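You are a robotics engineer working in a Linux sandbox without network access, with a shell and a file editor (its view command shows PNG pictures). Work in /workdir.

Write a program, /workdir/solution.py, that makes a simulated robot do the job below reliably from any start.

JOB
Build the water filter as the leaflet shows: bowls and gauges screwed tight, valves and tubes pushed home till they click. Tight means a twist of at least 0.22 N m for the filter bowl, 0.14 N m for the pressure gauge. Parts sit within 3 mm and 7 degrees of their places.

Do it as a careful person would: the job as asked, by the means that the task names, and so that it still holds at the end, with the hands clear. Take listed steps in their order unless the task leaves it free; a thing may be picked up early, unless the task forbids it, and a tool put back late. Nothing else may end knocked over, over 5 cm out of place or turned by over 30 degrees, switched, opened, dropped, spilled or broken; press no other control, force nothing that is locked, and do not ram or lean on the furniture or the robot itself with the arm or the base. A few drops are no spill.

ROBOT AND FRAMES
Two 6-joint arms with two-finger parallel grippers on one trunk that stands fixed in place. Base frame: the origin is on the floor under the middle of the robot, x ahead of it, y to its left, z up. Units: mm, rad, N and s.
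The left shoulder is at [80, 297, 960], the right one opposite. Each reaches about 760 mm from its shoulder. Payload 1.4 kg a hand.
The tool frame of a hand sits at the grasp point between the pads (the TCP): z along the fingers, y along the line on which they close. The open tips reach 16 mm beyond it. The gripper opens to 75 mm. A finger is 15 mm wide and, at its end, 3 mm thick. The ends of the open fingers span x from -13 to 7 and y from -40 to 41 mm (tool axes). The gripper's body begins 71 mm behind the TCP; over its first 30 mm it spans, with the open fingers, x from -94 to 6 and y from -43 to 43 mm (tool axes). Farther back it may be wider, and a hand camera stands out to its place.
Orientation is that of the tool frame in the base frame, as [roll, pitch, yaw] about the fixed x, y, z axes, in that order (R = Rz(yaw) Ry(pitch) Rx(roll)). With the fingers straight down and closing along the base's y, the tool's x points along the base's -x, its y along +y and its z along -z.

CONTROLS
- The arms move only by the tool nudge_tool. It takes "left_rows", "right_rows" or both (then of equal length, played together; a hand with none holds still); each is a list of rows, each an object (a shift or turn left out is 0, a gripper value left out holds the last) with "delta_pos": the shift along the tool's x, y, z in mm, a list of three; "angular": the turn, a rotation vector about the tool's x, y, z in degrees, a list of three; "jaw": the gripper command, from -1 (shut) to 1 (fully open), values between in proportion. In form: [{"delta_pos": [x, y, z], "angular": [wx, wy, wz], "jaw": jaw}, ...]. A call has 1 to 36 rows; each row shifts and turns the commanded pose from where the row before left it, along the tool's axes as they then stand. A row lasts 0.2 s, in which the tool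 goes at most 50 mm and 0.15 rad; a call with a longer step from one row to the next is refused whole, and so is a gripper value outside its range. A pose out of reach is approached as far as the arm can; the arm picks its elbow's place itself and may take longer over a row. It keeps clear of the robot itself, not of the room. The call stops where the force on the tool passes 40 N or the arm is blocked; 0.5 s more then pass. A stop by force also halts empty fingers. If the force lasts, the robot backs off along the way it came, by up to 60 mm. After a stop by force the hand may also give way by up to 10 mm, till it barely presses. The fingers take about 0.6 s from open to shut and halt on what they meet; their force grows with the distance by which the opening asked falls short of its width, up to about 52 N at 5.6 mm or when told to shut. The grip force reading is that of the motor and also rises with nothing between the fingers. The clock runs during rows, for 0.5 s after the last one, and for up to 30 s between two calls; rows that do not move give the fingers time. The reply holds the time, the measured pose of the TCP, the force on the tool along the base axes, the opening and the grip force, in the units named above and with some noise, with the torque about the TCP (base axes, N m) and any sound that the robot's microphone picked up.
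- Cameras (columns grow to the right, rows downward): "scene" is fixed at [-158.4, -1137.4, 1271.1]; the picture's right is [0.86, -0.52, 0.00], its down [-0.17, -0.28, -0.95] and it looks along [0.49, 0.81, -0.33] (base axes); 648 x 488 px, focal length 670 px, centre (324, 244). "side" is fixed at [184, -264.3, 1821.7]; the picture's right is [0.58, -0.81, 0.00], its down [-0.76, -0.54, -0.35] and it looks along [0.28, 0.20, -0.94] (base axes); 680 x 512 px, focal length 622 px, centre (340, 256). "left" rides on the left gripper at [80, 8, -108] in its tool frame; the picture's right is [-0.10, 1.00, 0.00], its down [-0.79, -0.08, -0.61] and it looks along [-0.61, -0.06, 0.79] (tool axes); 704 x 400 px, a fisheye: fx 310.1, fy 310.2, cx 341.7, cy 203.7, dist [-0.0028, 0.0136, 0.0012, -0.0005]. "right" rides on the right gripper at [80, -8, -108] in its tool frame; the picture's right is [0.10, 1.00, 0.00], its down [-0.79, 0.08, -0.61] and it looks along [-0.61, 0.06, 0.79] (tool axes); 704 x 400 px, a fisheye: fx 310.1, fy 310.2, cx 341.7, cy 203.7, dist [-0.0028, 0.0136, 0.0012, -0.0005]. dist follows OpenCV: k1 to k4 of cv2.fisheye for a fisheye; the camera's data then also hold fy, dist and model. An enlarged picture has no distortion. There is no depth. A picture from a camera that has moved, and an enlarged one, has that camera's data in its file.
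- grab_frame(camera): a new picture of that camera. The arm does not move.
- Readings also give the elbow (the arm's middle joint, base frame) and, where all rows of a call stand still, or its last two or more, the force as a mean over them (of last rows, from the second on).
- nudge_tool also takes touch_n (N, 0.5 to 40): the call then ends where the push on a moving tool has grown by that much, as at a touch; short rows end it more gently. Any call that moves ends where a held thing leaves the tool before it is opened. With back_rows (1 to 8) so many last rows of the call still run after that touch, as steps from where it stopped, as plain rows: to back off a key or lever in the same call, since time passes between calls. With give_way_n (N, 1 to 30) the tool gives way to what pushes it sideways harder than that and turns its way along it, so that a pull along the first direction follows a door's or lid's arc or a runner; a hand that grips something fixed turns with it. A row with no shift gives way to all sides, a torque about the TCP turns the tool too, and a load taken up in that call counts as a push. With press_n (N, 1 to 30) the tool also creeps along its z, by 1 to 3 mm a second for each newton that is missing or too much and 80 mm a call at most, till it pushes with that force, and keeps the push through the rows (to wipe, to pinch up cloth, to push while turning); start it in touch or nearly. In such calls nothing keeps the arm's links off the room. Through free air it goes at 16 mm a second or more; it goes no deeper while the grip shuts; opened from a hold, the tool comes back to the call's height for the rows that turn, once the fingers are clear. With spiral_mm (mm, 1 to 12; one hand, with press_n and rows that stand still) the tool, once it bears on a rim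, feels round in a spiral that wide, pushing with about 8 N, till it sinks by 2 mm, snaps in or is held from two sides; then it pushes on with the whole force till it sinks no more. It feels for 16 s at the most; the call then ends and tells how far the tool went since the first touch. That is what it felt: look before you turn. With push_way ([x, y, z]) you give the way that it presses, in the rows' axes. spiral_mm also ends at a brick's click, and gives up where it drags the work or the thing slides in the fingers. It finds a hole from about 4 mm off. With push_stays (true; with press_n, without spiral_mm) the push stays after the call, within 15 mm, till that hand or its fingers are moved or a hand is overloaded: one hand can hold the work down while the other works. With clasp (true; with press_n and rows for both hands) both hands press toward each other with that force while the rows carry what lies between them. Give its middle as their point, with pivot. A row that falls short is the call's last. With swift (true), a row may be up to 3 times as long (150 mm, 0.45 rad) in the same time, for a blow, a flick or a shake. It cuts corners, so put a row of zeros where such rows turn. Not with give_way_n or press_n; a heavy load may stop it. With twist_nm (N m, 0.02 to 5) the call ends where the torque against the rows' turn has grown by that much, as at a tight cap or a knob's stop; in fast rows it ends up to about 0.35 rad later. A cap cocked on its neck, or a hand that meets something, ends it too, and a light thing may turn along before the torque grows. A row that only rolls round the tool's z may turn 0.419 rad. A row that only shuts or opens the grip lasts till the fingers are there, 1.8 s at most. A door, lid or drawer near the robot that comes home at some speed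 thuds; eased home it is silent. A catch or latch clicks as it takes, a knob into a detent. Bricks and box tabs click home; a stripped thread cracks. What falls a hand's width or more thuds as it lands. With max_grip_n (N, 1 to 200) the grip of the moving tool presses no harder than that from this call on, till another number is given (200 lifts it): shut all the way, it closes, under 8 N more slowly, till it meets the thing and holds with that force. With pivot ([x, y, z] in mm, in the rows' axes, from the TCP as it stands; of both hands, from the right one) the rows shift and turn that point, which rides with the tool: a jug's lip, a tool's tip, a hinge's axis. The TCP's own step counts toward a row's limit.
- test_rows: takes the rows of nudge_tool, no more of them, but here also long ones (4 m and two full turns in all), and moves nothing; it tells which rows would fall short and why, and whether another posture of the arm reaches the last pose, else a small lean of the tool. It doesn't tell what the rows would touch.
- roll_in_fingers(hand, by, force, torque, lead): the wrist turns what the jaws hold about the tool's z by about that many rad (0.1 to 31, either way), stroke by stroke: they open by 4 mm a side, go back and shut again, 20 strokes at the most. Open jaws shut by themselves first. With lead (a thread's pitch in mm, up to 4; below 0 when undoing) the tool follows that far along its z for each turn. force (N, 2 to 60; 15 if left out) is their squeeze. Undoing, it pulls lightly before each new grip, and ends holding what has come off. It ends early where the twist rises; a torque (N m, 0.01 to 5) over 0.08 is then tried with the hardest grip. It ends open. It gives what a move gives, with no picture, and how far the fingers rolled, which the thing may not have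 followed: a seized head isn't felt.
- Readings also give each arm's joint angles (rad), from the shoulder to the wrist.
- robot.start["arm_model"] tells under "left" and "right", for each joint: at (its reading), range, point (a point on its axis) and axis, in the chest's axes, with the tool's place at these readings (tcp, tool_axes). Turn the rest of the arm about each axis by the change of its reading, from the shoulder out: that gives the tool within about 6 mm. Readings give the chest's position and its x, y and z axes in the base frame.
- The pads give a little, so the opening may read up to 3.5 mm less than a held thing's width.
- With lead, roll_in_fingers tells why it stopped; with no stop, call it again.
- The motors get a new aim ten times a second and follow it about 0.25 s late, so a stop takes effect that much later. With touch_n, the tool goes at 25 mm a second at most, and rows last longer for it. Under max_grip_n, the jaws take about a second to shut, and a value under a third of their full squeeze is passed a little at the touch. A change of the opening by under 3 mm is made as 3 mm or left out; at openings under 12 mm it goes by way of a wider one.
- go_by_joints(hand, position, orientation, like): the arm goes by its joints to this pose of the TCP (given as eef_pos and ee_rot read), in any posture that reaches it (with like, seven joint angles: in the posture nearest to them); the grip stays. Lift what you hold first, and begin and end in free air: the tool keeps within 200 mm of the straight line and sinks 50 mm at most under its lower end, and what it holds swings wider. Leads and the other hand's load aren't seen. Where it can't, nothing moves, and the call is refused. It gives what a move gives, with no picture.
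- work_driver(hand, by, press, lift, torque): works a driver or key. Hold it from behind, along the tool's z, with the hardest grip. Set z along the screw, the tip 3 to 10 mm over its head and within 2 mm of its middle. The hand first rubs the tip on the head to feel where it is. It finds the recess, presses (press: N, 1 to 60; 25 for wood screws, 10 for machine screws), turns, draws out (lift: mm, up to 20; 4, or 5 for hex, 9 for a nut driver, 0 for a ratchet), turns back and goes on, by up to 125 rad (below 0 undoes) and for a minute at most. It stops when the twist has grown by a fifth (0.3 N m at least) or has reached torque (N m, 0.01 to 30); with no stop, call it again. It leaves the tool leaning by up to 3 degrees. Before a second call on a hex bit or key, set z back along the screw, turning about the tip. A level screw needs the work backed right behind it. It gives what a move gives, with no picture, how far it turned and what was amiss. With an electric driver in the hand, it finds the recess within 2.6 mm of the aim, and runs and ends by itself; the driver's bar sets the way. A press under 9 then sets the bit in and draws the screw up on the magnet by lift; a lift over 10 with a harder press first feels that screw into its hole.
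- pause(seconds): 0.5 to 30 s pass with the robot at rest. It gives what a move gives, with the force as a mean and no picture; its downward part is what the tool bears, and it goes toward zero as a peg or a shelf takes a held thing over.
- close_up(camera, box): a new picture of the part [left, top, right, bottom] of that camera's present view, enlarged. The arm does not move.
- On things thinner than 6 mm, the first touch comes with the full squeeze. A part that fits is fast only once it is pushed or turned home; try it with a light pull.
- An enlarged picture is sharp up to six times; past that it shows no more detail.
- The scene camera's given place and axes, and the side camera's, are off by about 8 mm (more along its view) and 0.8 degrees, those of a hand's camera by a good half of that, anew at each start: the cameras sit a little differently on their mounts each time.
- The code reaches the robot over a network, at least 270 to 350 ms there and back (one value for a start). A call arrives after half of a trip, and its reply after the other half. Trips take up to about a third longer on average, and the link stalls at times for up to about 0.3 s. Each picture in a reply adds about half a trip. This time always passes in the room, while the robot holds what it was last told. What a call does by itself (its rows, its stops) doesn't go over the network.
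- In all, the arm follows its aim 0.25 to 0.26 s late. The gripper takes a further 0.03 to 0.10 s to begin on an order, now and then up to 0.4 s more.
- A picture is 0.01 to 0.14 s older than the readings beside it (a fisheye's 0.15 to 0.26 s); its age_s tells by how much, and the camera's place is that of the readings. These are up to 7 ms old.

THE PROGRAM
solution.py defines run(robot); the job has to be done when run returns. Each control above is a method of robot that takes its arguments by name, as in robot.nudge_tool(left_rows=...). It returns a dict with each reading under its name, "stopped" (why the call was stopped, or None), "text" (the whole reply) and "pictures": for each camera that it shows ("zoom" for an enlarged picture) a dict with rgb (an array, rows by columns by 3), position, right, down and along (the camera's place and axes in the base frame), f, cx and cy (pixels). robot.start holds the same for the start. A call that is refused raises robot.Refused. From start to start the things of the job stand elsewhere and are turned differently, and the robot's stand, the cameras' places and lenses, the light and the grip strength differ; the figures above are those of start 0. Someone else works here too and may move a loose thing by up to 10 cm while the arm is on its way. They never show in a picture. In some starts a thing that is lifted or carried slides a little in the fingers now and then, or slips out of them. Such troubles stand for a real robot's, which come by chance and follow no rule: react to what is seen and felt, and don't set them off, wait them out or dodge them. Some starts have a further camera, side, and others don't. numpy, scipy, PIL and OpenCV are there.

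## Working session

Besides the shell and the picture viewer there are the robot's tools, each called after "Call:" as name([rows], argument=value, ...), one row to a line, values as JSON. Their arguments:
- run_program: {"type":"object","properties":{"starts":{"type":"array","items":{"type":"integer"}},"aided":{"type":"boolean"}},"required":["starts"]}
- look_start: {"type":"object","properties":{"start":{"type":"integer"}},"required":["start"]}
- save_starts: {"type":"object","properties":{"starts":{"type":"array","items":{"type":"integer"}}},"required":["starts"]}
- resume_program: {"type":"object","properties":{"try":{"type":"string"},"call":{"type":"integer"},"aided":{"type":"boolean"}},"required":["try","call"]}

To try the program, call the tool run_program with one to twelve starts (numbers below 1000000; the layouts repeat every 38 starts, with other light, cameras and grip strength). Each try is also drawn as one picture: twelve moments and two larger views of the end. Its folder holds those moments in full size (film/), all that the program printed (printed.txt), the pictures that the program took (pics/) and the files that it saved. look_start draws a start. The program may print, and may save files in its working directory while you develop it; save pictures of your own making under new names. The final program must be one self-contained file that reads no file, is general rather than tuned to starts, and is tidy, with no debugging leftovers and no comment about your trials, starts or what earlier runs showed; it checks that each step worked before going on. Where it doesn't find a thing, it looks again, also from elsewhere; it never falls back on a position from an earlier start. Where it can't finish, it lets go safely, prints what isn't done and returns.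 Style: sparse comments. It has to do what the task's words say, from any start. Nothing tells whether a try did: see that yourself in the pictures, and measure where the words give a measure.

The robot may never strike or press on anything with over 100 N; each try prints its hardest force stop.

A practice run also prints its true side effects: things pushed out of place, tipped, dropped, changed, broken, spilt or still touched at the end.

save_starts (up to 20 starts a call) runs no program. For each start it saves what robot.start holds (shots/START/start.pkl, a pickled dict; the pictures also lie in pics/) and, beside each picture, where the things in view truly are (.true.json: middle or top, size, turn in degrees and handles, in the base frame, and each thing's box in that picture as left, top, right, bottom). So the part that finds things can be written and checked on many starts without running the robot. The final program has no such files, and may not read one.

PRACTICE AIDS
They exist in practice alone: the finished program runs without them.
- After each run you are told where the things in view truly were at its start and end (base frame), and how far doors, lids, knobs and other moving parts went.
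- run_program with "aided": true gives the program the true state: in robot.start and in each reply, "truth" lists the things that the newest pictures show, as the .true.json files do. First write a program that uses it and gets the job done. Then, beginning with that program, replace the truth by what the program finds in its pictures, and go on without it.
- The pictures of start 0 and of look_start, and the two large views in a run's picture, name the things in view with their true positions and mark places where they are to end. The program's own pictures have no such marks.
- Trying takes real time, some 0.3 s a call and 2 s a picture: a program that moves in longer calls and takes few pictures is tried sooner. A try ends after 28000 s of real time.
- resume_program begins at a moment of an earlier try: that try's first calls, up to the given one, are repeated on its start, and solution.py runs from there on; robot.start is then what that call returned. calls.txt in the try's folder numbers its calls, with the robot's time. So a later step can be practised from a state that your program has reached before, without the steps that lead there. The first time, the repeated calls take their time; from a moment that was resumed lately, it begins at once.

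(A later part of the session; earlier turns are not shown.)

```bash
cd /workdir; wc -l dev/p*.py; cat dev/build.sh dev/devsol.sh; ls runs | tail -15
```

```text
   103 dev/p0_base.py
   347 dev/p1_vision.py
    56 dev/p2_kin.py
   155 dev/p3_things.py
   241 dev/p4_arm.py
   347 dev/p5_bench.py
   188 dev/p6_plan.py
   156 dev/p7_hand.py
   246 dev/p8_job.py
    38 dev/pl1.py
    16 dev/pl2.py
     6 dev/pl3.py
    12 dev/pl4.py
     6 dev/pl5.py
    28 dev/pl6.py
    19 dev/pl7.py
    26 dev/pl8.py
    14 dev/pl9.py
  2004 total
#!/bin/bash
cat /workdir/dev/p[0-8]*.py > /workdir/solution.py; wc -l /workdir/solution.py
#!/bin/bash
cat > /workdir/solution.py <<'F'
import sys
sys.path.insert(0,'/workdir/dev')
from hooks import *
def run(robot): whole(robot)
F
056_start124
056_start125
057_start115
058_start115
059_start114
059_start115
059_start117
059_start118
059_start119
059_start120
059_start121
059_start122
059_start123
059_start125
060_start118
```

```bash
cd /workdir/dev; cat p0_base.py p1_vision.py p2_kin.py
```

```text
"""Builds the water filter: gaskets, cartridges, bowls, gauges, valves, tubes. Units are mm, rad and N."""
import collections
import contextlib
import copy
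import functools
import itertools

import cv2
import numpy as np
from scipy.spatial import ConvexHull
from scipy.spatial.transform import Rotation

DEG = np.pi / 180
X, Y, Z = np.eye(3)
BENCH_X, BENCH_Y = (-255, 295), (-550, 550)


class Trouble(Exception):
    """A step did not work out; the caller looks again and retries."""


# ---------------------------------------------------------------- poses

def unit(v):
    v = np.asarray(v, float)
    return v / np.maximum(np.linalg.norm(v, axis=-1, keepdims=True), 1e-12)


def norm(v):
    return np.linalg.norm(v, axis=-1)


def wrap(a):
    return (a + np.pi) % (2 * np.pi) - np.pi


def shift(x=0.0, y=0.0, z=0.0):
    p = np.stack(np.broadcast_arrays(x, y, z), -1)
    T = np.tile(np.eye(4), p.shape[:-1] + (1, 1))
    T[..., :3, 3] = p
    return T


def turn(axis, a):
    a = np.asarray(a, float)
    i, j = (axis + 1) % 3, (axis + 2) % 3
    T = np.tile(np.eye(4), a.shape + (1, 1))
    T[..., i, i] = T[..., j, j] = np.cos(a)
    T[..., j, i], T[..., i, j] = np.sin(a), -np.sin(a)
    return T


def rx(a):
    return turn(0, a)


def ry(a):
    return turn(1, a)


def rz(a):
    return turn(2, a)


def inv(T):
    return np.linalg.inv(T)


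def apply(T, p):
    return np.asarray(p, float) @ np.swapaxes(T[..., :3, :3], -1, -2) + (T[:3, 3] if T.ndim == 2 else T[..., None, :3, 3])


def motion(d, pivot=(0, 0, 0)):
    """The pose change of a shift d[:3] and a rotation vector d[3:] about the pivot."""
    T = np.tile(np.eye(4), d.shape[:-1] + (1, 1))
    T[..., :3, :3] = Rotation.from_rotvec(d[..., 3:]).as_matrix()
    T[..., :3, 3] = d[..., :3] + pivot - T[..., :3, :3] @ pivot
    return T


def between(A, B):
    """Shift and rotation vector, in outer axes, that take pose A to pose B."""
    turned = Rotation.from_matrix(B[..., :3, :3] @ np.swapaxes(A[..., :3, :3], -1, -2))
    return np.concatenate([B[..., :3, 3] - A[..., :3, 3], turned.as_rotvec()], -1)


def moved(T, d):
    return motion(np.asarray(d, float), T[:3, 3]) @ T


def spread(mm, deg, axes=None):
    """Covariance of a pose change, from standard deviations along the given axes."""
    S = np.diag(np.r_[np.broadcast_to(mm, 3), np.broadcast_to(deg, 3) * DEG] ** 2.0)
    if axes is None:
        return S
    B = np.kron(np.eye(2), axes[:3, :3])
    return B @ S @ B.T


def grid(*axes):
    return [a.ravel() for a in np.meshgrid(*axes, indexing='ij')]


# ---------------------------------------------------------------- shapes

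# log(red / green), log(blue / green), log(brightness)
PAINT = {k: np.array(v) for k, v in dict(
    white=(0, 0, 5.25), steel=(0, 0.02, 4.6), grey=(-0.01, 0.04, 4.9), dark=(0.05, -0.05, 3.3), bench=(0.2, -0.23, 4.55),
    wood=(0.16, -0.27, 4.9), blue=(-0.25, 0.45, 4.15), azure=(-0.42, 0.6, 4.35), red=(1.05, -0.15, 4.1),
    rubber=(0.82, -0.17, 4.4), green=(-0.66, -0.48, 3.9), copper=(0.53, -0.57, 4.25), brass=(0.2, -0.61, 4.6),
    glass=(-0.04, 0.08, 4.35), case=(0.12, -0.19, 4.2), nut=(0.36, -0.95, 3.9),
    paper=(0.03, -0.04, 4.8), any=(0.08, -0.09, 4.6)).items()}
WEIGHT, SHADE, FAINT = np.array([1, 1, 0.25], np.float32), (0.1, -0.05), 0.2


class Rod:
    """A cylinder or ring along z; seen tells how plainly its edges show."""

    def __init__(self, r, z0, z1, paint, at=(0, 0), bore=0.0, seen=1):
        self.r, self.z0, self.z1, self.bore, self.seen = r, z0, z1, bore, seen
        self.at, self.paint = np.array([*at, 0.0]), PAINT[paint]
        self.middle, self.radius = self.at + Z * (z0 + z1) / 2, np.hypot(r, (z1 - z0) / 2)

    def hit(self, eye, rays):
        o = eye - self.at
        a = rays[:, 0] ** 2 + rays[:, 1] ** 2 + 1e-12
        mid = -(rays[:, :2] @ o[:2]) / a
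        miss = o[:2] @ o[:2] - a * mid ** 2
        half = np.sqrt(np.maximum(self.r ** 2 - miss, 0) / a)
        ends = (np.array([[self.z0], [self.z1]]) - o[2]) / (rays[:, 2] + 1e-12)
        near, far = np.maximum(mid - half, ends.min(0)), np.minimum(mid + half, ends.max(0))
        if self.bore:
            half = np.sqrt(np.maximum(self.bore ** 2 - miss, 0) / a)
            near = np.where(abs(near - mid) < half, mid + half, near)
        return np.where((near < far) & (near > 0), near, np.inf)

    def outline(self, eye, step):
        """Points on edges that may show, with their tangents and outward directions."""
        parts = []
        for r, side in ((self.r, 1), (self.bore, -1)):
            if r:
                a = np.linspace(0, 2 * np.pi, int(np.clip(6.3 * r / step, 16, 72)), endpoint=False)
                out = np.c_[np.cos(a), np.sin(a), 0 * a]
                parts += [np.c_[self.at + r * out + z * Z, np.cross(Z, out), side * out] for z in (self.z0, self.z1)]
        o, length = eye - self.at, self.z1 - self.z0
        if norm(o[:2]) > self.r and length > 3:
            n = int(np.clip(length / step, 4, 30))
            z = self.z0 + (np.arange(n)[:, None] + 0.5) / n * length
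            for side in (1, -1):
                a = np.arctan2(o[1], o[0]) + side * np.arccos(self.r / norm(o[:2]))
                out = np.array([np.cos(a), np.sin(a), 0])
                parts.append(np.c_[self.at + self.r * out + z * Z, np.tile(np.r_[Z, out], (n, 1))])
        return np.vstack(parts)

    def gap(self, p):
        a = np.hypot(p[..., 0] - self.at[0], p[..., 1] - self.at[1]) - self.r
        b = np.maximum(self.z0 - p[..., 2], p[..., 2] - self.z1)
        return np.hypot(np.maximum(a, 0), np.maximum(b, 0)) + np.minimum(np.maximum(a, b), 0)


class Block:
    """A convex solid given by its corners."""

    def __init__(self, corners, paint, seen=1):
        c = self.corners = np.array(corners, float)
        hull = ConvexHull(c)
        self.planes = np.unique(hull.equations.round(5), axis=0)
        self.paint, self.seen, self.edges = PAINT[paint], seen, []
        self.middle = c.mean(0)
        self.radius = norm(c - self.middle).max()
        for i, others in enumerate(hull.neighbors):
            for k, j in enumerate(others):
                m, n = hull.equations[[i, j], :3]
                if i < j and m @ n < 0.9999:
                    self.edges.append((*c[np.delete(hull.simplices[i], k)], m, n))

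    def hit(self, eye, rays):
        rate = rays @ self.planes[:, :3].T + 1e-12
        t = -(self.planes @ np.r_[eye, 1]) / rate
        near, far = np.where(rate < 0, t, -np.inf).max(1), np.where(rate > 0, t, np.inf).min(1)
        return np.where((near < far) & (near > 0), near, np.inf)

    def outline(self, eye, step):
        parts = [np.zeros((0, 9))]
        for a, b, m, n in self.edges:
            if ((eye - a) @ m) * ((eye - a) @ n) < 0:
                k = int(np.clip(norm(b - a) / step, 2, 40))
                u = (np.arange(k)[:, None] + 0.5) / k
                parts.append(np.c_[a + u * (b - a), np.tile(np.r_[unit(b - a), m + n], (k, 1))])
        return np.vstack(parts)

    def gap(self, p):
        return (p @ self.planes[:, :3].T + self.planes[:, 3]).max(-1)


def box(x, y, z, paint, seen=1):
    return Block(list(itertools.product(x, y, z)), paint, seen)


class Body:
    """Solids that share one pose; the hull is what must not be touched."""

    def __init__(self, solids, T=None, hull=None):
        self.solids, self.T, self.hull = solids, T, hull or solids
        self.middle = np.mean([s.middle for s in self.hull], 0)
        self.radius = max(norm(s.middle - self.middle) + s.radius for s in self.hull)

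    def at(self, T):
        return Body(self.solids, T, self.hull)

    @property
    def centre(self):
        return apply(self.T, self.middle)

    def gap(self, points):
        p = apply(inv(self.T), points)
        return np.min([s.gap(p) for s in self.hull], 0)


def cast(eye, rays, bodies, ground='bench'):
    """Distance and paint of what each ray meets first, and whether it passes through glass."""
    depth = np.where(rays[:, 2] < 0, (-5 - eye[2]) / np.minimum(rays[:, 2], -1e-6), 1e6)
    end = eye + rays * depth[:, None]
    inside = (end[:, :1] > BENCH_X[0]) & (end[:, :1] < BENCH_X[1]) & (abs(end[:, 1:2]) < BENCH_Y[1])
    paint, glass, depth = np.where(inside, PAINT[ground], PAINT['any']), np.full(len(rays), np.inf), depth + 30
    for body in bodies:
        v = body.centre - eye
        some = np.flatnonzero(v @ v - (rays @ v) ** 2 < body.radius ** 2)
        if len(some):
            o, d = apply(inv(body.T), eye), rays[some] @ body.T[:3, :3]
            for solid in body.solids:
                t = solid.hit(o, d)
                if solid.paint is PAINT['glass']:
                    glass[some] = np.minimum(glass[some], t)
                else:
                    nearer = t < depth[some]
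                    depth[some[nearer]], paint[some[nearer]] = t[nearer], solid.paint
    return depth, paint, glass < depth


# ---------------------------------------------------------------- seeing

def tint(rgb):
    v = np.log(rgb + np.float32(8))
    return np.stack([v[..., 0] - v[..., 1], v[..., 2] - v[..., 1], (v[..., 0] + v[..., 1] + v[..., 2]) / 3], -1)


def sample(image, uv):
    uv = np.ascontiguousarray(uv, np.float32)
    return cv2.remap(image, uv, None, cv2.INTER_LINEAR, borderMode=cv2.BORDER_REPLICATE)


def hue_miss(seen, paint):
    """Squared distance of tints from a paint, whose colour may fade in the shade."""
    a, b = (seen[..., k] - paint[..., k] for k in (0, 1))
    u, v = (SHADE[k] - paint[..., k] for k in (0, 1))
    fade = np.clip((a * u + b * v) / (u * u + v * v), 0, np.clip(paint[..., 2] - seen[..., 2], 0, 0.65))
    return (a - fade * u) ** 2 + (b - fade * v) ** 2


def leeway(paint):
    """Strong colours vary more, and so does the hue of a dark one."""
    return 0.25 * norm(paint[..., :2]) + 0.12 * (paint[..., 2] < 3.6)


def likeness(inner, outer, paint, behind):
    """How well (0 to 1) the tints on both sides of an edge fit the expected ones."""
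    want, got = ((paint - behind) * WEIGHT).astype(np.float32), (inner - outer) * WEIGHT
    along = np.einsum('...i,...i->...', got, want)
    size = np.sqrt(np.einsum('...i,...i->...', got, got)) + 1e-6
    full, slack = norm(want), (0.14 + 1.2 * leeway(paint)) ** 2
    # between like paints any step will do
    way = np.where(full < FAINT, 0.7, np.clip(along / (full * size + 1e-9), 0, 1))
    return way * np.minimum(size / (0.55 * np.maximum(full, 0.06)), 1) * np.exp(-hue_miss(inner, paint) / (2 * slack))


def closeness(seen, paint):
    """How well (0 to 1) tints suit a paint."""
    slack = 0.09 + leeway(paint)
    return np.exp(-hue_miss(seen, paint) / (2 * slack ** 2) - (seen[..., 2] - paint[..., 2]) ** 2 / 0.9).astype(np.float32)


class Fit:
    """A pose change about a pivot, the share and number of edge points that agree, and its information."""

    def __init__(self, step=np.zeros(6), share=0.0, count=0, info=np.zeros((6, 6)), pull=np.zeros(6)):
        self.step, self.share, self.count, self.info, self.pull = step, share, count, info, pull
        self.strain = step @ (pull - info @ step)


class View:
    """An undistorted picture and the pose of its camera."""

    def __init__(self, picture, T, balance=1.0, ground='bench'):
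        self.ground, self.contrast = ground, FAINT
        self.f, self.centre, self.T = picture['f'], np.array([picture['cx'], picture['cy']]), T
        self.rgb, self.balance = cv2.GaussianBlur(picture['rgb'].astype(np.float32), (0, 0), 0.8), 1.0
        self.size = np.array(self.rgb.shape[1::-1])
        self.recolour(balance)

    def recolour(self, gains):
        self.rgb, self.balance = self.rgb * np.float32(gains), self.balance * gains
        self.tint = tint(self.rgb)

    def pixel(self, points):
        p = apply(inv(self.T), points)
        return self.centre + self.f * p[..., :2] / np.maximum(p[..., 2:], 1.0)

    def shows(self, uv, border=4):
        return np.all((uv > border) & (uv < self.size - 1 - border), -1)

    def rays(self, uv):
        d = (np.asarray(uv, float) - self.centre) / self.f
        return unit(np.concatenate([d, np.ones_like(d[..., :1])], -1) @ self.T[:3, :3].T)

    def on_level(self, uv, z):
        d = self.rays(uv)
        return self.T[:3, 3] + d * (z - self.T[2, 3]) / np.minimum(d[..., 2:], -1e-3)

    def edges(self, bodies, others, spacing=6):
        """The bodies' visible edges: points, outward directions, their paint and the paint behind."""
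        eye, rows = self.T[:3, 3], [np.zeros((0, 13))]
        for body in bodies:
            o, R = apply(inv(body.T), eye), body.T[:3, :3]
            for solid in body.solids:
                if solid.seen:
                    e = solid.outline(o, spacing * norm(o - solid.middle) / self.f)
                    rows.append(np.c_[apply(body.T, e[:, :3]), e[:, 3:6] @ R.T, e[:, 6:] @ R.T,
                                      np.tile([*solid.paint, solid.seen], (len(e), 1))])
        rows = np.vstack(rows)
        points, tangent, out, paint, seen = np.split(rows[self.shows(self.pixel(rows[:, :3]))], [3, 6, 9, 12], 1)
        far = norm(points - eye)
        side = unit(np.cross(points - eye, tangent))
        side *= np.sign(np.sum(side * out, 1))[:, None]
        beside = points + side * np.maximum(0.5, 1.5 * far / self.f)[:, None]
        rays = unit(np.vstack([beside, points - 0.002 * side]) - eye)
        depth, behind, veiled = cast(eye, rays, [*bodies, *others], self.ground)
        depth, behind, veiled = depth.reshape(2, -1), behind[:len(points)], veiled.reshape(2, -1, 1)
        behind = np.where(veiled[0], 0.3 * behind + 0.7 * PAINT['glass'], behind)
        keep = (depth[0] > far - 4) & (depth[1] > far - 3) & ~veiled[1, :, 0] & (norm((paint - behind) * WEIGHT * seen) > self.contrast)
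        return points[keep], side[keep], paint[keep], behind[keep]

    def flow(self, points, pivot):
        """Pixel motion of points for small pose changes about the pivot."""
        R = self.T[:3, :3]
        p = (points - self.T[:3, 3]) @ R
        A = (R.T[:2] - p[:, :2, None] / p[:, 2, None, None] * R.T[2]) * (self.f / p[:, 2, None, None])
        return np.concatenate([A, np.cross((points - pivot)[:, None], A)], 2)

    def match(self, uv, normal, paint, behind, width):
        inner, outer = sample(self.tint, uv - width * normal), sample(self.tint, uv + width * normal)
        return likeness(inner, outer, paint, behind) * self.shows(uv, 1)

    def search(self, bodies, others, pivot, prior):
        """A coarse pose change, found by sampling the prior and narrowing down."""
        points, side, paint, behind = self.edges(bodies, others)
        if len(points) < 10:
            return np.zeros(6)
        rng = np.random.default_rng(0)
        some = rng.permutation(len(points))[:160]
        points, side, paint, behind = points[some], side[some], paint[some], behind[some]
        uv, J = self.pixel(points), self.flow(points, pivot)
        normal = unit(self.pixel(points + 0.1 * side) - uv)
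        root = np.linalg.cholesky(prior + 1e-12 * np.eye(6))
        reach = np.sqrt(np.mean(np.sum((J @ root) ** 2, 2)))
        best, scale, count = np.zeros((1, 6)), 1.2, 2500
        while True:
            tries = np.vstack([best, best[rng.integers(len(best), size=count)]
                               + scale * rng.standard_normal((count, 6)) @ root.T])
            at = uv + (tries @ J.reshape(-1, 6).T).reshape(len(tries), -1, 2)
            score = self.match(at, normal, paint, behind, np.clip(0.4 * reach * scale, 2.5, 10)).mean(1)
            score -= 0.002 * np.sum(np.linalg.solve(root, tries.T) ** 2, 0)
            best, scale, count = tries[np.argsort(-score)[:12]], scale * 0.55, 600
            if reach * scale < 1.5:
                return best[0]

    def offsets(self, points, side, paint, behind, reach):
        """How far (pixels, outward) the picture's edges lie from the expected ones, and how alike they are."""
        uv = self.pixel(points)
        normal = unit(self.pixel(points + 0.1 * side) - uv)
        s = np.arange(-reach - 4, reach + 4.1)
        line, along = uv[:, None] + s[:, None] * normal[:, None], normal[:, None, ::-1] * [1, -1]
        rgb = sum(sample(self.rgb, line + k * along) for k in (-1, 0, 1)) / 3
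        t = tint(rgb)
        like = likeness(t[:, 1:-7], t[:, 7:-1], paint[:, None], behind[:, None])
        slope = rgb[:, 2:] - rgb[:, :-2]
        sharp = norm((t[:, 5:-3] - t[:, 3:-5]) * WEIGHT)
        k = np.argmax(like ** 2 * np.sqrt(sharp) * np.exp(-0.5 * (s[4:-4] / reach) ** 2), 1)
        i = np.arange(len(k))
        near = k[:, None] + np.arange(7)
        rise = np.einsum('nkc,nc->nk', slope[i[:, None], near], rgb[i, k + 7] - rgb[i, k + 1])
        rise = np.maximum(rise - 0.35 * rise.max(1, keepdims=True), 0) + 1e-9
        return np.sum(rise * s[near + 1], 1) / rise.sum(1), like[i, k], normal

    def agreement(self, body, others):
        """How many of the body's edge points should show, and how many do."""
        edges = self.edges([body], others, 3)
        if len(edges[0]) == 0:
            return 0, 0.0
        off, like, _ = self.offsets(*edges, 4)
        return len(off), np.sum(np.minimum(2 * like, 1) * np.exp(-off ** 2 / 6))

    def cover(self, body, others):
        """What share of the body is in view, and how well the colours there suit it."""
        eye, u = self.T[:3, 3], np.linspace(-1, 1, 44)
        ahead = unit(body.centre - eye)
        side = unit(np.cross(ahead, self.T[:3, 1]))
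        points = body.centre + body.radius * np.c_[*grid(u, u)] @ [side, np.cross(ahead, side)]
        rays, uv = unit(points - eye), self.pixel(points)
        (own, paint, glass), bare = cast(eye, rays, [body]), cast(eye, rays, [])[0]
        depth, _, veiled = cast(eye, rays, others)
        whole = (own < bare) & ~glass
        shown = whole & (own < depth + 3) & ~veiled & self.shows(uv)
        if shown.sum() < 10:
            return 0.0, 0.0
        return shown.sum() / whole.sum(), np.minimum(1.5 * closeness(sample(self.tint, uv[None, shown])[0], paint[shown]), 1).mean()

    def unexplained(self, bodies):
        """Where (0 to 1) the picture shows something else than these bodies."""
        seen = self.tint[2::4, 2::4]
        v, u = grid(*(2 + 4.0 * np.arange(n) for n in seen.shape[:2]))
        eye, rays = self.T[:3, 3], self.rays(np.c_[u, v])
        depth, paint, _ = cast(eye, rays, bodies)
        known = (depth < cast(eye, rays, [])[0]) * np.minimum(2 * closeness(seen.reshape(-1, 3), paint), 1)
        return cv2.resize(1 - cv2.dilate(known.reshape(seen.shape[:2]), np.ones((3, 3))), tuple(self.size))

    def fit(self, bodies, others, pivot, prior):
        """The common pose change that lays the bodies' edges onto the picture's."""
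        d = self.search(bodies, others, pivot, prior)
        stiff = inv(prior + 1e-12 * np.eye(6))
        for reach in (9, 6, 4, 3):
            change = motion(d, pivot)
            points, side, paint, behind = self.edges([b.at(change @ b.T) for b in bodies], others)
            if len(points) < 10:
                return Fit()
            off, like, normal = self.offsets(points, side, paint, behind, reach)
            J = np.einsum('ni,nij->nj', normal, self.flow(points, pivot + d[:3]))
            step, swell = np.zeros(6), 0.0
            for soft in np.maximum(reach * np.array([0.6, 0.4, 0.25, 0.2]), 0.7):
                w = (like > 0.25) * like / (1 + ((off - J @ step - swell) / soft) ** 2) ** 2 / 2.0
                # all edges may also seem a little swollen or shrunk
                share = w / (w.sum() + 1 / 0.3 ** 2)
                A = w[:, None] * J - np.outer(share, w @ J)
                step = np.linalg.solve(A.T @ J + stiff, A.T @ off - stiff @ d)
                swell = share @ (off - J @ step)
            d = d + step
        good = (abs(off - J @ step - swell) < 1.3 + 0.2 * self.f / norm(points - self.T[:3, 3])) & (like > 0.35)
        return Fit(d, good.mean(), int(good.sum()), A.T @ J, (A.T @ J + stiff) @ d)


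# ---------------------------------------------------------------- arm geometry

UPPER, FORE, BEND, WRIST, SHOULDER = 264.0, 252.3, 0.2403, 74.0, 20.0
TOOL = np.array([44.0, 0, 166.4])
# the elbow stays bent: a nearly straight arm aims badly
LOW = np.array([-1.75, -1.5, 0.56, -1.536, -1.53, -2.059])
HIGH = np.array([1.75, 2.0, 3.0, 1.536, 1.53, 2.059])
AXES = np.array([Z, Y, Y, Y, -X, -Z])
MASSES = [(1, 1.47, (0, 0, 130)), (2, 0.98, (0, 0, 125)), (3, 0.47, (-40, 0, 60)), (4, 0.37, (0, 0, 35)), (5, 0.7, (0, 0, 80))]


def chain(base, q):
    """The six joint frames and the tool frame."""
    q = np.moveaxis(np.asarray(q, float), -1, 0)
    links = [rz(q[0]), shift(SHOULDER) @ ry(q[1]), shift(z=UPPER) @ ry(q[2] - BEND), shift(z=FORE) @ ry(q[3] + BEND),
             shift(z=WRIST) @ rx(-q[4]), rz(-q[5]), shift(*TOOL)]
    return list(itertools.accumulate(links, np.matmul, initial=base))[1:]


def solve(base, T):
    """Joint angles for tool poses; out of reach, those of the stretched arm."""
    T = inv(base) @ T
    w = T[..., :3, 3] - T[..., :3, :3] @ TOOL
    q0 = np.arctan2(w[..., 1], w[..., 0])
    R = rz(-q0) @ T
    pitch = np.arctan2(R[..., 0, 2], R[..., 2, 2]) % (2 * np.pi)
    r, z = norm(w[..., :2]) - SHOULDER - WRIST * np.sin(pitch), w[..., 2] - WRIST * np.cos(pitch)
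    elbow = np.arccos(np.clip((r * r + z * z - UPPER ** 2 - FORE ** 2) / (2 * UPPER * FORE), -1, 1))
    q1 = np.arctan2(r, z) - np.arctan2(FORE * np.sin(elbow), UPPER + FORE * np.cos(elbow))
    return np.stack([q0, q1, elbow + BEND, pitch - q1 - elbow - BEND, np.arcsin(np.clip(R[..., 1, 2], -1, 1)),
                     np.arctan2(-R[..., 1, 0], R[..., 1, 1])], -1)


def slack(q):
    """How far the joints are from their limits."""
    return np.minimum(q - LOW, HIGH - q).min(-1)


def weight_torques(frames):
    return np.array([sum(9.81e-3 * m * np.cross(apply(frames[k], c) - F[:3, 3], -Z) @ F[:3, :3] @ AXES[j]
                         for k, m, c in MASSES if k >= j) for j, F in enumerate(frames[:6])])


def aim(heading, tilt, spin=0.0):
    """A tool orientation: fingers down, then tilted toward the heading with the camera underneath."""
    return rz(heading) @ ry(np.pi - tilt) @ rz(spin)


def camera_mount(side):
    along = unit([-80, -8 * side, 104])
    right = unit(np.array([-0.0985 * side, 1, 0]) - along * (along @ [-0.0985 * side, 1, 0]))
    T = shift(80, 8 * side, -108)
    T[:3, :3] = np.c_[right, np.cross(along, right), along]
    return T
```

```bash
cd /workdir/dev; cat p3_things.py p4_arm.py
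```

```text
# ---------------------------------------------------------------- the things, in the manifold's frame (z = 0 on the bench)

DECK, NECK_TOP, NOZZLE_TOP, STUB_TOP, STUD_TOP = 30.0, 49.4, 64.5, 49.7, 40.8
NECKS = [(8.5, 80), (8.5, 0), (8.5, -80)]
STUDS = [(29.2, 148), (29.2, -148)]
STUBS = [(-32.7, 148), (-32.7, -148)]

MANIFOLD = Body([box((-55, 55), (-175, 175), (4, DECK), 'white', 0), box((-57.3, 57.3), (-179.5, 179.5), (1, 4), 'steel')]
                + [box((-12, 12), (y, y * 203 / 175), (0, 7), 'steel', 0) for y in (175, -175)]
                + [Rod(20.7, DECK, NECK_TOP, 'white', p) for p in NECKS]
                + [Rod(5.6, NECK_TOP, NOZZLE_TOP - 1.2, 'blue', p) for p in NECKS]
                + [Rod(6.08, DECK, STUB_TOP, 'copper', p) for p in STUBS]
                + [Rod(4.86, DECK, STUD_TOP - 2, 'brass', p) for p in STUDS], np.eye(4))
LEAFLET = Body([Block([(x, y, z) for y in (-210, 210) for x, z in ((0, 0), (150, 261), (152, 260), (3, 0))], 'white')], None,
               [Block([(x, y, z) for y in (-214, 214) for x, z in ((-4, 0), (148, 265), (205, 265), (205, 0))], 'white')])
WALL = Body([], np.eye(4), [box((BENCH_X[1], 400), (-900, 900), (0, 900), 'any')])
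STAND = [box((-150, 40), (-100, 100), (700, 1400), 'any'), box((-150, 190), (-470, 470), (600, 850), 'any'),
         *(Rod(55, 850, 1000, 'any', (60, y)) for y in (300, -300))]
RACK = Body([box((-21, 21), (-124, 124), (0, 5), 'wood', 0)]
            + [box((7 * s, 14.5 * s), (-124, 124), (4, 12), 'wood', 0) for s in (1, -1)])
STUMP = Body([Rod(17, 0, 20, 'wood', seen=0)])
HOLDER = Body([box((-50, 50), (-17, 17), (0, 20), 'wood', 0)])


HEADINGS = np.arange(24) * 15 * DEG


class Kind(Body):
    """A sort of part, standing on its z = 0 end.

    rests: poses in which it can be found, the usual one first; probes: (x, y, z, toward the eye, sideways, weight, paint) to spot it by;
    grips: (height, width, tilts in degrees, how far the grasp point stays short of the axis).
    """

    def __init__(self, name, solids, hull, rests, probes, grips, force=200.0, round=True):
        super().__init__(solids, None, hull)
        self.name, self.rests, self.probes, self.force, self.round = name, rests, probes, force, round
        self.height = max(s.z1 for s in self.hull if isinstance(s, Rod))
        grips = np.array([(h, w, t * DEG, b) for h, w, tilts, b in grips for t in tilts])
        self.levels, self.widths, self.tilts, short = grips.T
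        self.grasps = shift(z=self.levels[:, None]) @ aim(HEADINGS, self.tilts[:, None]) @ shift(z=-short[:, None])


def lying(radius, height, roll=0.0):
    return shift(z=radius) @ ry(90 * DEG) @ rz(roll * DEG) @ shift(z=-height / 2)


def disc(r, z, paint, weight=1.0):
    return [(r * np.cos(a), r * np.sin(a), z, 0, 0, weight, paint) for a in np.arange(6) * 60 * DEG]


def flank(r, heights, paint):
    return [(0, 0, z, *probe, paint) for z in heights for probe in ((r, 0, 1), (0, r + 7, -0.4), (0, -r - 7, -0.4))]


def cartridge(name, paint):
    solids = [Rod(17.5, 0, 5.5, 'grey'), Rod(17.5, 5.5, 80, paint), Rod(17.5, 80, 85, 'grey'), Rod(8.75, 84, 85.1, paint)]
    return Kind(name, solids, [Rod(17.5, 0, 85, paint)], [shift(), lying(17.5, 85)],
                flank(17.5, (15, 30, 45, 60, 72), paint) + disc(13, 85, 'grey'),
                [(68, 35, range(-60, 91, 10), 2), (55, 35, range(-90, 91, 15), 2)])


def valve(name, paint):
    solids = [Rod(13, 0, 18, paint), Rod(13, 18, 30, 'nut'), Rod(13, 30, 48, paint),
              box((-20.2, -17), (-3.4, 3.4), (12.2, 37.8), paint)]
    return Kind(name, solids, [Rod(13, 0, 48, paint), box((-20.5, -12), (-3.6, 3.6), (12, 38), paint)],
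                [lying(13, 48, -120), lying(13, 48, 120), shift()], flank(13, (5, 13, 35, 43), paint) + flank(13, [24], 'nut'),
                [(38, 26, range(-60, 71, 10), 5), (42, 26, [*range(-60, 71, 5), -90, 90], 11), (8, 26, range(110, 251, 20), 11)], round=False)


def tube(name, paint):
    return Kind(name, [Rod(6.3, 0, 75, paint)], None, [shift(z=4), lying(6.3, 75)], flank(6.3, (28, 40, 52, 64, 72), paint),
                [(62, 12.5, range(-60, 91, 10), 3), (62, 12.5, range(-70, 91, 20), 11)])


GASKET = Kind('gasket', [Rod(28, 0, 6, 'rubber', bore=21.9)], None, [shift(z=12), shift()], disc(25, 6, 'rubber') + disc(11, 6, 'rubber', -0.7),
              [(3, 56, range(0, 51, 5), 10), (11, 56, range(10, 51, 10), 8)], force=6.0)
CARTRIDGES = [cartridge('sediment cartridge', 'paper'), cartridge('carbon cartridge', 'dark'),
              cartridge('polishing cartridge', 'green')]
BOWL = Kind('bowl', [Rod(28, 0, 15.7, 'blue', bore=22.2), Rod(24, 15.7, 103.5, 'glass', seen=0), Rod(25.9, 103.5, 107.8, 'blue'),
                     Rod(16.9, 107.8, 127, 'blue')],
            [Rod(28, 0, 15.7, 'blue'), Rod(26, 15.7, 108.5, 'blue'), Rod(17, 108.5, 127, 'blue')], [lying(27, 127), shift()],
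            flank(28, (4, 12), 'blue') + flank(17, (114, 123), 'blue') + flank(22, (40, 60, 80), 'glass'),
            [(124, 34, range(-90, 91, 10), 8), (88, 52, range(-100, 101, 10), 3), (64, 52, range(-150, 151, 15), 11),
             (8, 56, range(100, 261, 10), 8)])
GAUGE = Kind('gauge', [Rod(12.2, 0, 14, 'nut'), Rod(18.5, 14, 33.9, 'case', seen=9), Rod(20, 15.5, 32.5, 'case', seen=9),
                       Rod(17.72, 33.95, 34, 'white')], [Rod(13, 0, 14, 'nut'), Rod(20, 14, 34, 'case')],
             [shift(), lying(20, 34), shift(z=34) @ rx(np.pi)],
             disc(9, 34, 'white') + disc(27, 34, 'white', -0.7) + flank(12, (3, 7, 11), 'nut'),
             [(26, 40, range(-50, 66, 5), 8), (23, 40, range(75, 301, 15), 8), (19, 40, range(110, 251, 10), 11)])
VALVES = [valve('inlet valve', 'red'), valve('outlet valve', 'azure')]
TUBES = [tube('inlet tube', 'red'), tube('outlet tube', 'azure')]


class Part(Body):
    """One loose part; T is None while its place is not known; home is how it last rested, taken and gripped how it lay in the hand."""

    def __init__(self, kind):
        super().__init__(kind.solids, None, kind.hull)
        self.kind, self.home, self.taken, self.gripped = kind, kind.rests[0], None, None
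        self.doubt, self.sure, self.fast, self.fitted = 0.0, kind.round, False, False


# ---------------------------------------------------------------- the hand

# z, back edge x, inner and outer y beyond the half opening
FINGER = np.array([(16, -5.8, 0, 2.6), (-10.5, -25.8, 0, 7.2), (-55, -72, 4.7, 25.5)])
FRONT = 6.5


@functools.lru_cache(8)
def hand_body(gap):
    def section(z, back, inner, outer):
        return [(FRONT, inner, z), (FRONT, outer, z), (back, inner, z), (back, inner + 2, z)]
    fingers = [Block((np.array(section(*a) + section(*b)) + Y * gap / 2) * [1, s, 1], 'dark')
               for s in (1, -1) for a, b in zip(FINGER, FINGER[1:])]
    return Body(fingers + [box((-94, 6), (-55, 55), (-100, -56), 'dark', 0)])


@functools.lru_cache(32)
def hand_balls(gap, side):
    """Balls (x, y, z, radius) in the tool frame that cover the hand and its camera."""
    balls = []
    for z in (16, 10, 3, -4, -10.5, -22, -33, -44, -55):
        back, inner, outer = (np.interp(-z, -FINGER[:, 0], FINGER[:, k]) for k in (1, 2, 3))
        for u in np.linspace(0, 1, min(int((FRONT - back) / 8) + 2, 5)):
            for y in (inner, outer + u * (inner + 2 - outer))[:1 if u == 1 else 2]:
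                balls += [(FRONT + u * (back - FRONT), s * (gap / 2 + y), z, 0) for s in (1, -1)]
    balls += [(x, s * (gap / 2 + 25), z, 1) for x in np.linspace(-95, FRONT, 9) for z in (-56, -68) for s in (1, -1)]
    balls += [(x, y, -74, 18) for x in (-79, -56, -32, -9) for y in (-36, -12, 12, 36)]
    balls += [(-44, 0, z, 42) for z in (-105, -135, -165)] + [(-85, 0, -166, 36)]
    return np.array(balls + [(80, 8 * side, -108, 21), (88, 8 * side, -119, 21), (45, 0, -108, 14), (15, 0, -105, 18)])


@functools.cache
def part_balls(kind):
    """Points on a part's hull."""
    rings = [(s.r * np.cos(a), s.r * np.sin(a), z, 0) for s in kind.hull if isinstance(s, Rod)
             for z in np.linspace(s.z0, s.z1, int((s.z1 - s.z0) / 25) + 2) for a in np.arange(8) * 45 * DEG]
    return np.array(rings + [(*c, 0) for s in kind.hull if isinstance(s, Block) for c in s.corners])


def clearance(centres, radii, bodies, floor=0.0, far=25.0):
    """For each row of ball centres, the least distance to the bodies and the floor (at most far)."""
    points, size = centres.reshape(-1, 3), np.broadcast_to(radii, centres.shape[:-1]).ravel()
    gap = np.minimum(points[:, 2] - floor - size, far)
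    square, largest = np.einsum('ij,ij->i', points, points), size.max(initial=0)
    for body in bodies:
        c = body.centre
        near = np.flatnonzero(square - 2 * points @ c + c @ c < (body.radius + far + largest) ** 2)
        if len(near):
            gap[near] = np.minimum(gap[near], body.gap(points[near]) - size[near])
    return gap.reshape(centres.shape[:-1]).min(-1)


# ---------------------------------------------------------------- one arm

BASE, OFFSET, SAG, LASH, PLAY, MOUNT = (slice(6 * k, 6 * k + 6) for k in range(6))
PLAY_SD = np.array([0.09, 0.07, 0.07, 0.12, 0.12, 0.12]) * DEG
FRICTION = np.array([0, 0.12, 0.12, 0.55, 0.42, 0.52]) * DEG
STIFFNESS = np.array([330, 250, 250, 10, 10, 10]) * 1000.0
OPEN = 75.0


def read_pose(reply, name):
    T = shift(*reply[name + '_eef_pos'])
    T[:3, :3] = Rotation.from_euler('xyz', reply[name + '_ee_rot']).as_matrix()
    return T


class Arm:
    """Moves one arm and keeps learning, from its camera, where it truly is.

    The state x holds the error of the base, joint offsets, sag, backlash, passing play and the camera's mount.
    """

    def __init__(self, robot, name):
        self.robot, self.name, self.side = robot, name, 1 if name == 'left' else -1
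        self.nominal, self.mount = shift(60, 300 * self.side, 960), camera_mount(self.side)
        self.lens, self.balance = robot.start['pictures'][name], 1.0
        self.load, self.clicks, self.snags, self.skews = None, 0, [], []
        self.x = np.zeros(36)
        self.x[SAG], self.x[LASH] = np.array([0, 0, 0, 0.35, 0.7, 0]) * DEG, np.array([-0.1, -0.04, 0, 0, -0.04, -0.04]) * DEG
        self.P = np.diag(np.r_[50, 110, 10, np.r_[0.4, 0.4, 4, 1.5, 1.5, 1.5, 3, 3, 3, 0.02, 0.08, 0.08, 0.4, 0.6, 0.6, [0.07] * 6] * DEG,
                               PLAY_SD, 5, 5, 5, [0.6 * DEG] * 3] ** 2)
        self.q, self.lean = solve(self.nominal, read_pose(robot.start, name)), np.zeros(6)
        self.command = self.q
        self.note(robot.start)

    def note(self, reply):
        self.reply, self.gap = reply, reply[self.name + '_finger_gap']
        self.clicks += any(sound in str(reply.get('heard')) for sound in ('snap', 'click'))
        self.feel(read_pose(reply, self.name))
        self.squeeze, self.borne = reply[self.name + '_grasp_force'], reply[self.name + '_contact_force'][2]
        if self.load and (self.gap < 5 or 'left the tool' in str(reply.get('stopped')) and self.squeeze < 3):
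            part = self.load[0]
            part.home, self.load, self.command = self.T @ self.load[1], None, self.q
            raise Trouble(f'the {part.kind.name} slipped out of the fingers')

    def feel(self, T):
        q = solve(self.nominal, T)
        keep = np.ones(36)
        keep[PLAY] = np.exp(-np.minimum(abs(q - self.q), 0.15) / 0.4 - norm(q - self.q) / 0.8)
        self.x, self.P = self.x * keep, self.P * np.outer(keep, keep)
        self.P[PLAY, PLAY] += np.diag((1 - keep[PLAY] ** 2) * PLAY_SD ** 2)
        self.lean = np.clip(self.lean + (q - self.q) / (0.15 * DEG), -1, 1)
        self.q, self.torques = q, weight_torques(chain(self.nominal, q))

    # ---- where it is

    def base(self, x):
        return motion(x[..., BASE]) @ shift(-540, 0, -740) @ self.nominal

    def bias(self, x):
        return x[..., OFFSET] + x[..., PLAY] + x[..., SAG] * self.torques + x[..., LASH] * self.lean

    def frames(self, q):
        return chain(self.base(self.x), q + self.bias(self.x))

    def joints(self, T):
        return solve(self.base(self.x), T) - self.bias(self.x)

    @property
    def T(self):
        return self.frames(self.q)[-1]

    @property
    def stand(self):
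        return Body([], self.base(self.x) @ inv(self.nominal), STAND)

    def eye(self, x):
        return self.mount @ motion(x[..., MOUNT])

    def camera(self, x):
        return chain(self.base(x), self.q + self.bias(x))[-1] @ self.eye(x)

    def seeming(self, camera, believed, pivot, x):
        """How the scene seems moved about the pivot if the state is x, and the derivative of that."""
        d = between(shift(*pivot), believed @ inv(camera(x + 1e-5 * np.eye(37, 36, -1))) @ shift(*pivot))
        return d[0], (d[1:] - d[0]).T / 1e-5

    def doubt(self, view, pivot):
        H = self.seeming(self.camera, view.T, pivot, self.x)[1]
        return H @ self.P @ H.T

    def learn(self, view, pivot, fit, noise, camera=None):
        """Takes in a fit. Returns the share of its pose change that is put down to the noise."""
        camera, x = camera or self.camera, self.x
        for _ in range(3):
            d, H = self.seeming(camera, view.T, pivot, x)
            K = inv(np.eye(6) + fit.info @ (H @ self.P @ H.T + noise))
            gain = K @ (fit.pull - fit.info @ (d + H @ (self.x - x)))
            x = self.x + self.P @ H.T @ gain
        P = self.P - self.P @ H.T @ K @ fit.info @ H @ self.P
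        self.x, self.P, view.T = x, (P + P.T) / 2, camera(x)
        return noise @ gain

    def look(self, points):
        """An enlarged picture that holds these points."""
        p = apply(inv(self.camera(self.x)), points)
        xy = np.clip(p[:, :2] / np.maximum(p[:, 2:], 1), (-1.3, -1.7), (1.3, 0.6))
        middle = np.clip((xy.min(0) + xy.max(0)) / 2, -0.65, 0.65)
        half = np.clip(abs(xy - middle).max(), 0.2, 1.1)
        ends = middle + np.array([[-half, 0], [half, 0]])
        uv = ends * (self.lens['f'] * np.arctan(norm(ends)) / norm(ends))[:, None] + [self.lens['cx'], self.lens['cy']]
        height, width = self.lens['rgb'].shape[:2]
        row = int(np.clip(uv[:, 1].mean(), 16, height - 16))
        box = [int(max(uv[0, 0], 0)), row - 15, int(min(uv[1, 0], width)), row + 15]
        picture = self.robot.close_up(camera=self.name, box=box)['pictures']['zoom']
        # the picture's place keeps a steady offset from the readings, unless the arm was still moving
        self.skews.append(picture['position'] - (chain(self.nominal, self.q)[-1] @ self.mount)[:3, 3])
        if norm(self.skews[-1] - np.median(self.skews[-7:], 0)) > 1.8:
            self.note(self.robot.pause(seconds=0.5))
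            picture = self.robot.close_up(camera=self.name, box=box)['pictures']['zoom']
        return View(picture, self.camera(self.x), self.balance)

    def own(self):
        """What of the arm shows in its pictures."""
        return [hand_body(self.gap).at(self.T)] + ([self.load[0].at(self.T @ self.load[1])] if self.load else [])

    def balls(self, q, gap=None, carried=None):
        """Centres and radii of balls that cover the forearm, the hand and what it carries."""
        F = self.frames(q)
        local = hand_balls(self.gap if gap is None else gap, self.side).copy()
        local[:, 3] += 0.025 * np.maximum(norm(local[:, :3]) - 25, 0)
        if carried:
            points = part_balls(carried[0].kind)
            local = np.vstack([local, np.c_[apply(carried[1], points[:, :3]), points[:, 3]]])
        arm = [apply(F[3], [(0, 0, 0), (0, 0, 40)]), apply(F[2], [(0, 0, z) for z in (60, 130, 190)])]
        return np.concatenate([apply(F[-1], local[:, :3]), *arm], -2), np.r_[local[:, 3], [50] * 5]

    # ---- moving

    def play(self, path, gap=None, free=True, **options):
        """Sends joint aims as rows. Returns why the call was stopped, if it was."""
        # aims out of reach are drawn in toward the shoulder
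        path = path + np.outer(np.maximum(LOW[2] - 0.06 - np.array(path)[:, 2], 0), [0, -0.49, 1, -0.51, 0, 0])
        lead_in = np.linspace(self.command, path[0], int(norm(path[0] - self.command) / 0.15) + 1, endpoint=False)
        poses = chain(self.nominal, [*lead_in, *path])[-1]
        steps = between(np.eye(4), inv(poses[:-1]) @ poses[1:])
        jaw = {} if gap is None else {'jaw': float(np.clip(2 * gap / OPEN - 1, -1, 1))}
        rows = [{'delta_pos': d[:3].tolist(), 'angular': (d[3:] / DEG).tolist(), **jaw} for d in steps]
        before = self.q
        for k in range(0, len(rows), 36):
            self.note(self.robot.nudge_tool(**{self.name + '_rows': rows[k:k + 36]}, **options))
            if self.reply['stopped']:
                self.command = self.q
                return self.reply['stopped']
        self.command = path[-1]
        if free:
            # the aim is only known by the lag that friction allows, and each move lands a little at random
            held = np.clip(self.command - self.q, -FRICTION, FRICTION)
            off = self.q + np.where(abs(self.q - before) > 0.3 * DEG, FRICTION * self.lean, held) - self.command
            self.command = self.command + off * max(0.5, 1 - 0.4 * DEG / (norm(off) + 1e-9))

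    def paced(self, waypoints, speed):
        """Joint aims along the waypoints, at most speed mm a row, that lead by the friction's lag."""
        path = np.vstack([np.linspace(a, b, 9)[1:] for a, b in zip([self.q, *waypoints], waypoints)])
        path = np.vstack([self.q, path])
        poses = chain(self.nominal, path)[-1]
        d = between(poses[:-1], poses[1:])
        turned = np.maximum(norm(d[:, 3:]), abs(np.diff(path, axis=0)).max(1))
        s = np.r_[0, np.cumsum(np.maximum(norm(d[:, :3]) / speed, turned / min(0.11, speed / 150)) + 1e-9)]
        ease = min(s[-1], 2.0)
        u = np.arange(int(s[-1] + ease) + 2) / int(s[-1] + ease + 1) * (s[-1] + ease)
        rate = np.minimum(np.minimum(u[1:] + u[:-1], 2 * (s[-1] + ease) - u[1:] - u[:-1]) / (2 * ease), 1)
        at = np.r_[0, np.cumsum(rate)] / rate.sum() * s[-1]
        aims = np.array([np.interp(at, s, joint) for joint in path.T]).T
        behind = aims[np.maximum(np.arange(1, len(aims)) - 3, 0)]
        return aims[1:] + FRICTION * np.tanh((aims[1:] - behind) / (0.1 * DEG))

    def follow(self, waypoints, speed=36.0, **options):
        aims = self.paced(waypoints, speed)
        return self.play([*aims, aims[-1]], **options)

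    def line(self, goal, speed=10.0, **options):
        T = self.T
        d = between(T, goal)
        count = int(norm(d[:3]) / 15 + norm(d[3:]) / 0.1) + 1
        return self.follow([self.joints(moved(T, d * (k + 1) / count)) for k in range(count)], speed, **options)

    def grip(self, force):
        self.play([self.command], 0.0, max_grip_n=force)
        self.play([self.command] * 2)

    def relax(self, gap=None):
        self.play([self.q] * 2, gap)

    def rates(self, q, point):
        """How a point (tool frame) moves and the tool turns with each joint."""
        T = self.frames(q + 1e-4 * np.eye(7, 6, -1))[-1] @ shift(*point)
        return between(T[0], T[1:]) / 1e-4

    def lead(self, q, point, force, twist=0.0):
        """How far the aims must lead the soft joints to bear down on the point and twist clockwise (N m) about it."""
        return -self.rates(q, point)[:, [2, 5]] @ [force, 1000 * twist] / STIFFNESS

    def twist(self, point):
        """The torque that holds the tool back from turning clockwise about the vertical through the point."""
        lever = -self.T[:3, :3] @ point / 1000
        return (self.reply[self.name + '_torque'] + np.cross(lever, self.reply[self.name + '_contact_force']))[2]

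    def hop(self, goal, point, back, **options):
        """Backs off by a vector and comes onto the goal anew, which lands better than a small step does."""
        q = self.joints(goal)
        up = self.joints(shift(*back) @ goal) - q
        swings = abs(up) > FRICTION
        # wrist joints that friction would hold are left alone, and the big joints make up for them
        idle = ~swings & (abs(q - self.q) < 1.5 * FRICTION)
        q = np.where(idle, self.q, q)
        J = self.rates(q, point)[:3, :3]
        q[:3] += np.linalg.solve(J @ J.T + 200 * np.eye(3), J @ apply(goal - self.frames(q)[-1], point))
        lag = np.where(idle, self.command - self.q, FRICTION * np.sign(np.where(swings, -up, q - self.q)))
        top, rows = q + up + np.where(swings, -lag, lag), int(norm(back) / 3) + 3
        aims = [(self.command + top) / 2, top, top, *(q + lag + u ** 1.5 * up for u in np.linspace(1, 0, rows)[1:]), q + lag]
        self.feel(chain(self.nominal, q + up)[-1])
        return self.play(aims, **options)

    def ease(self, held_back):
        """Gives up a move that should have been free and has met something."""
        if held_back or self.borne > 14:
            self.relax()
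            raise Trouble('the hand is held back')

    def settle(self, goal, tolerance, point=(0, 0, 0), rise=9.0):
        """Corrects until that point of the tool is within the tolerance."""
        back, last = rise * (Z if self.load else -goal[:3, 2]), np.inf
        for _ in range(7):
            d = between(self.T @ shift(*point), goal @ shift(*point))
            if norm(d[:3] * [1, 1, 0.6]) < tolerance and norm(d[3:]) < (0.9 + 0.4 * tolerance) * DEG:
                break
            far = norm(d[:3]) > 8 or norm(d[3:]) > 4 * DEG
            self.ease(norm(d[:3]) > max(10, 0.7 * last) or (self.line(goal) if far else self.hop(goal, point, back)))
            last = norm(d[:3])
```

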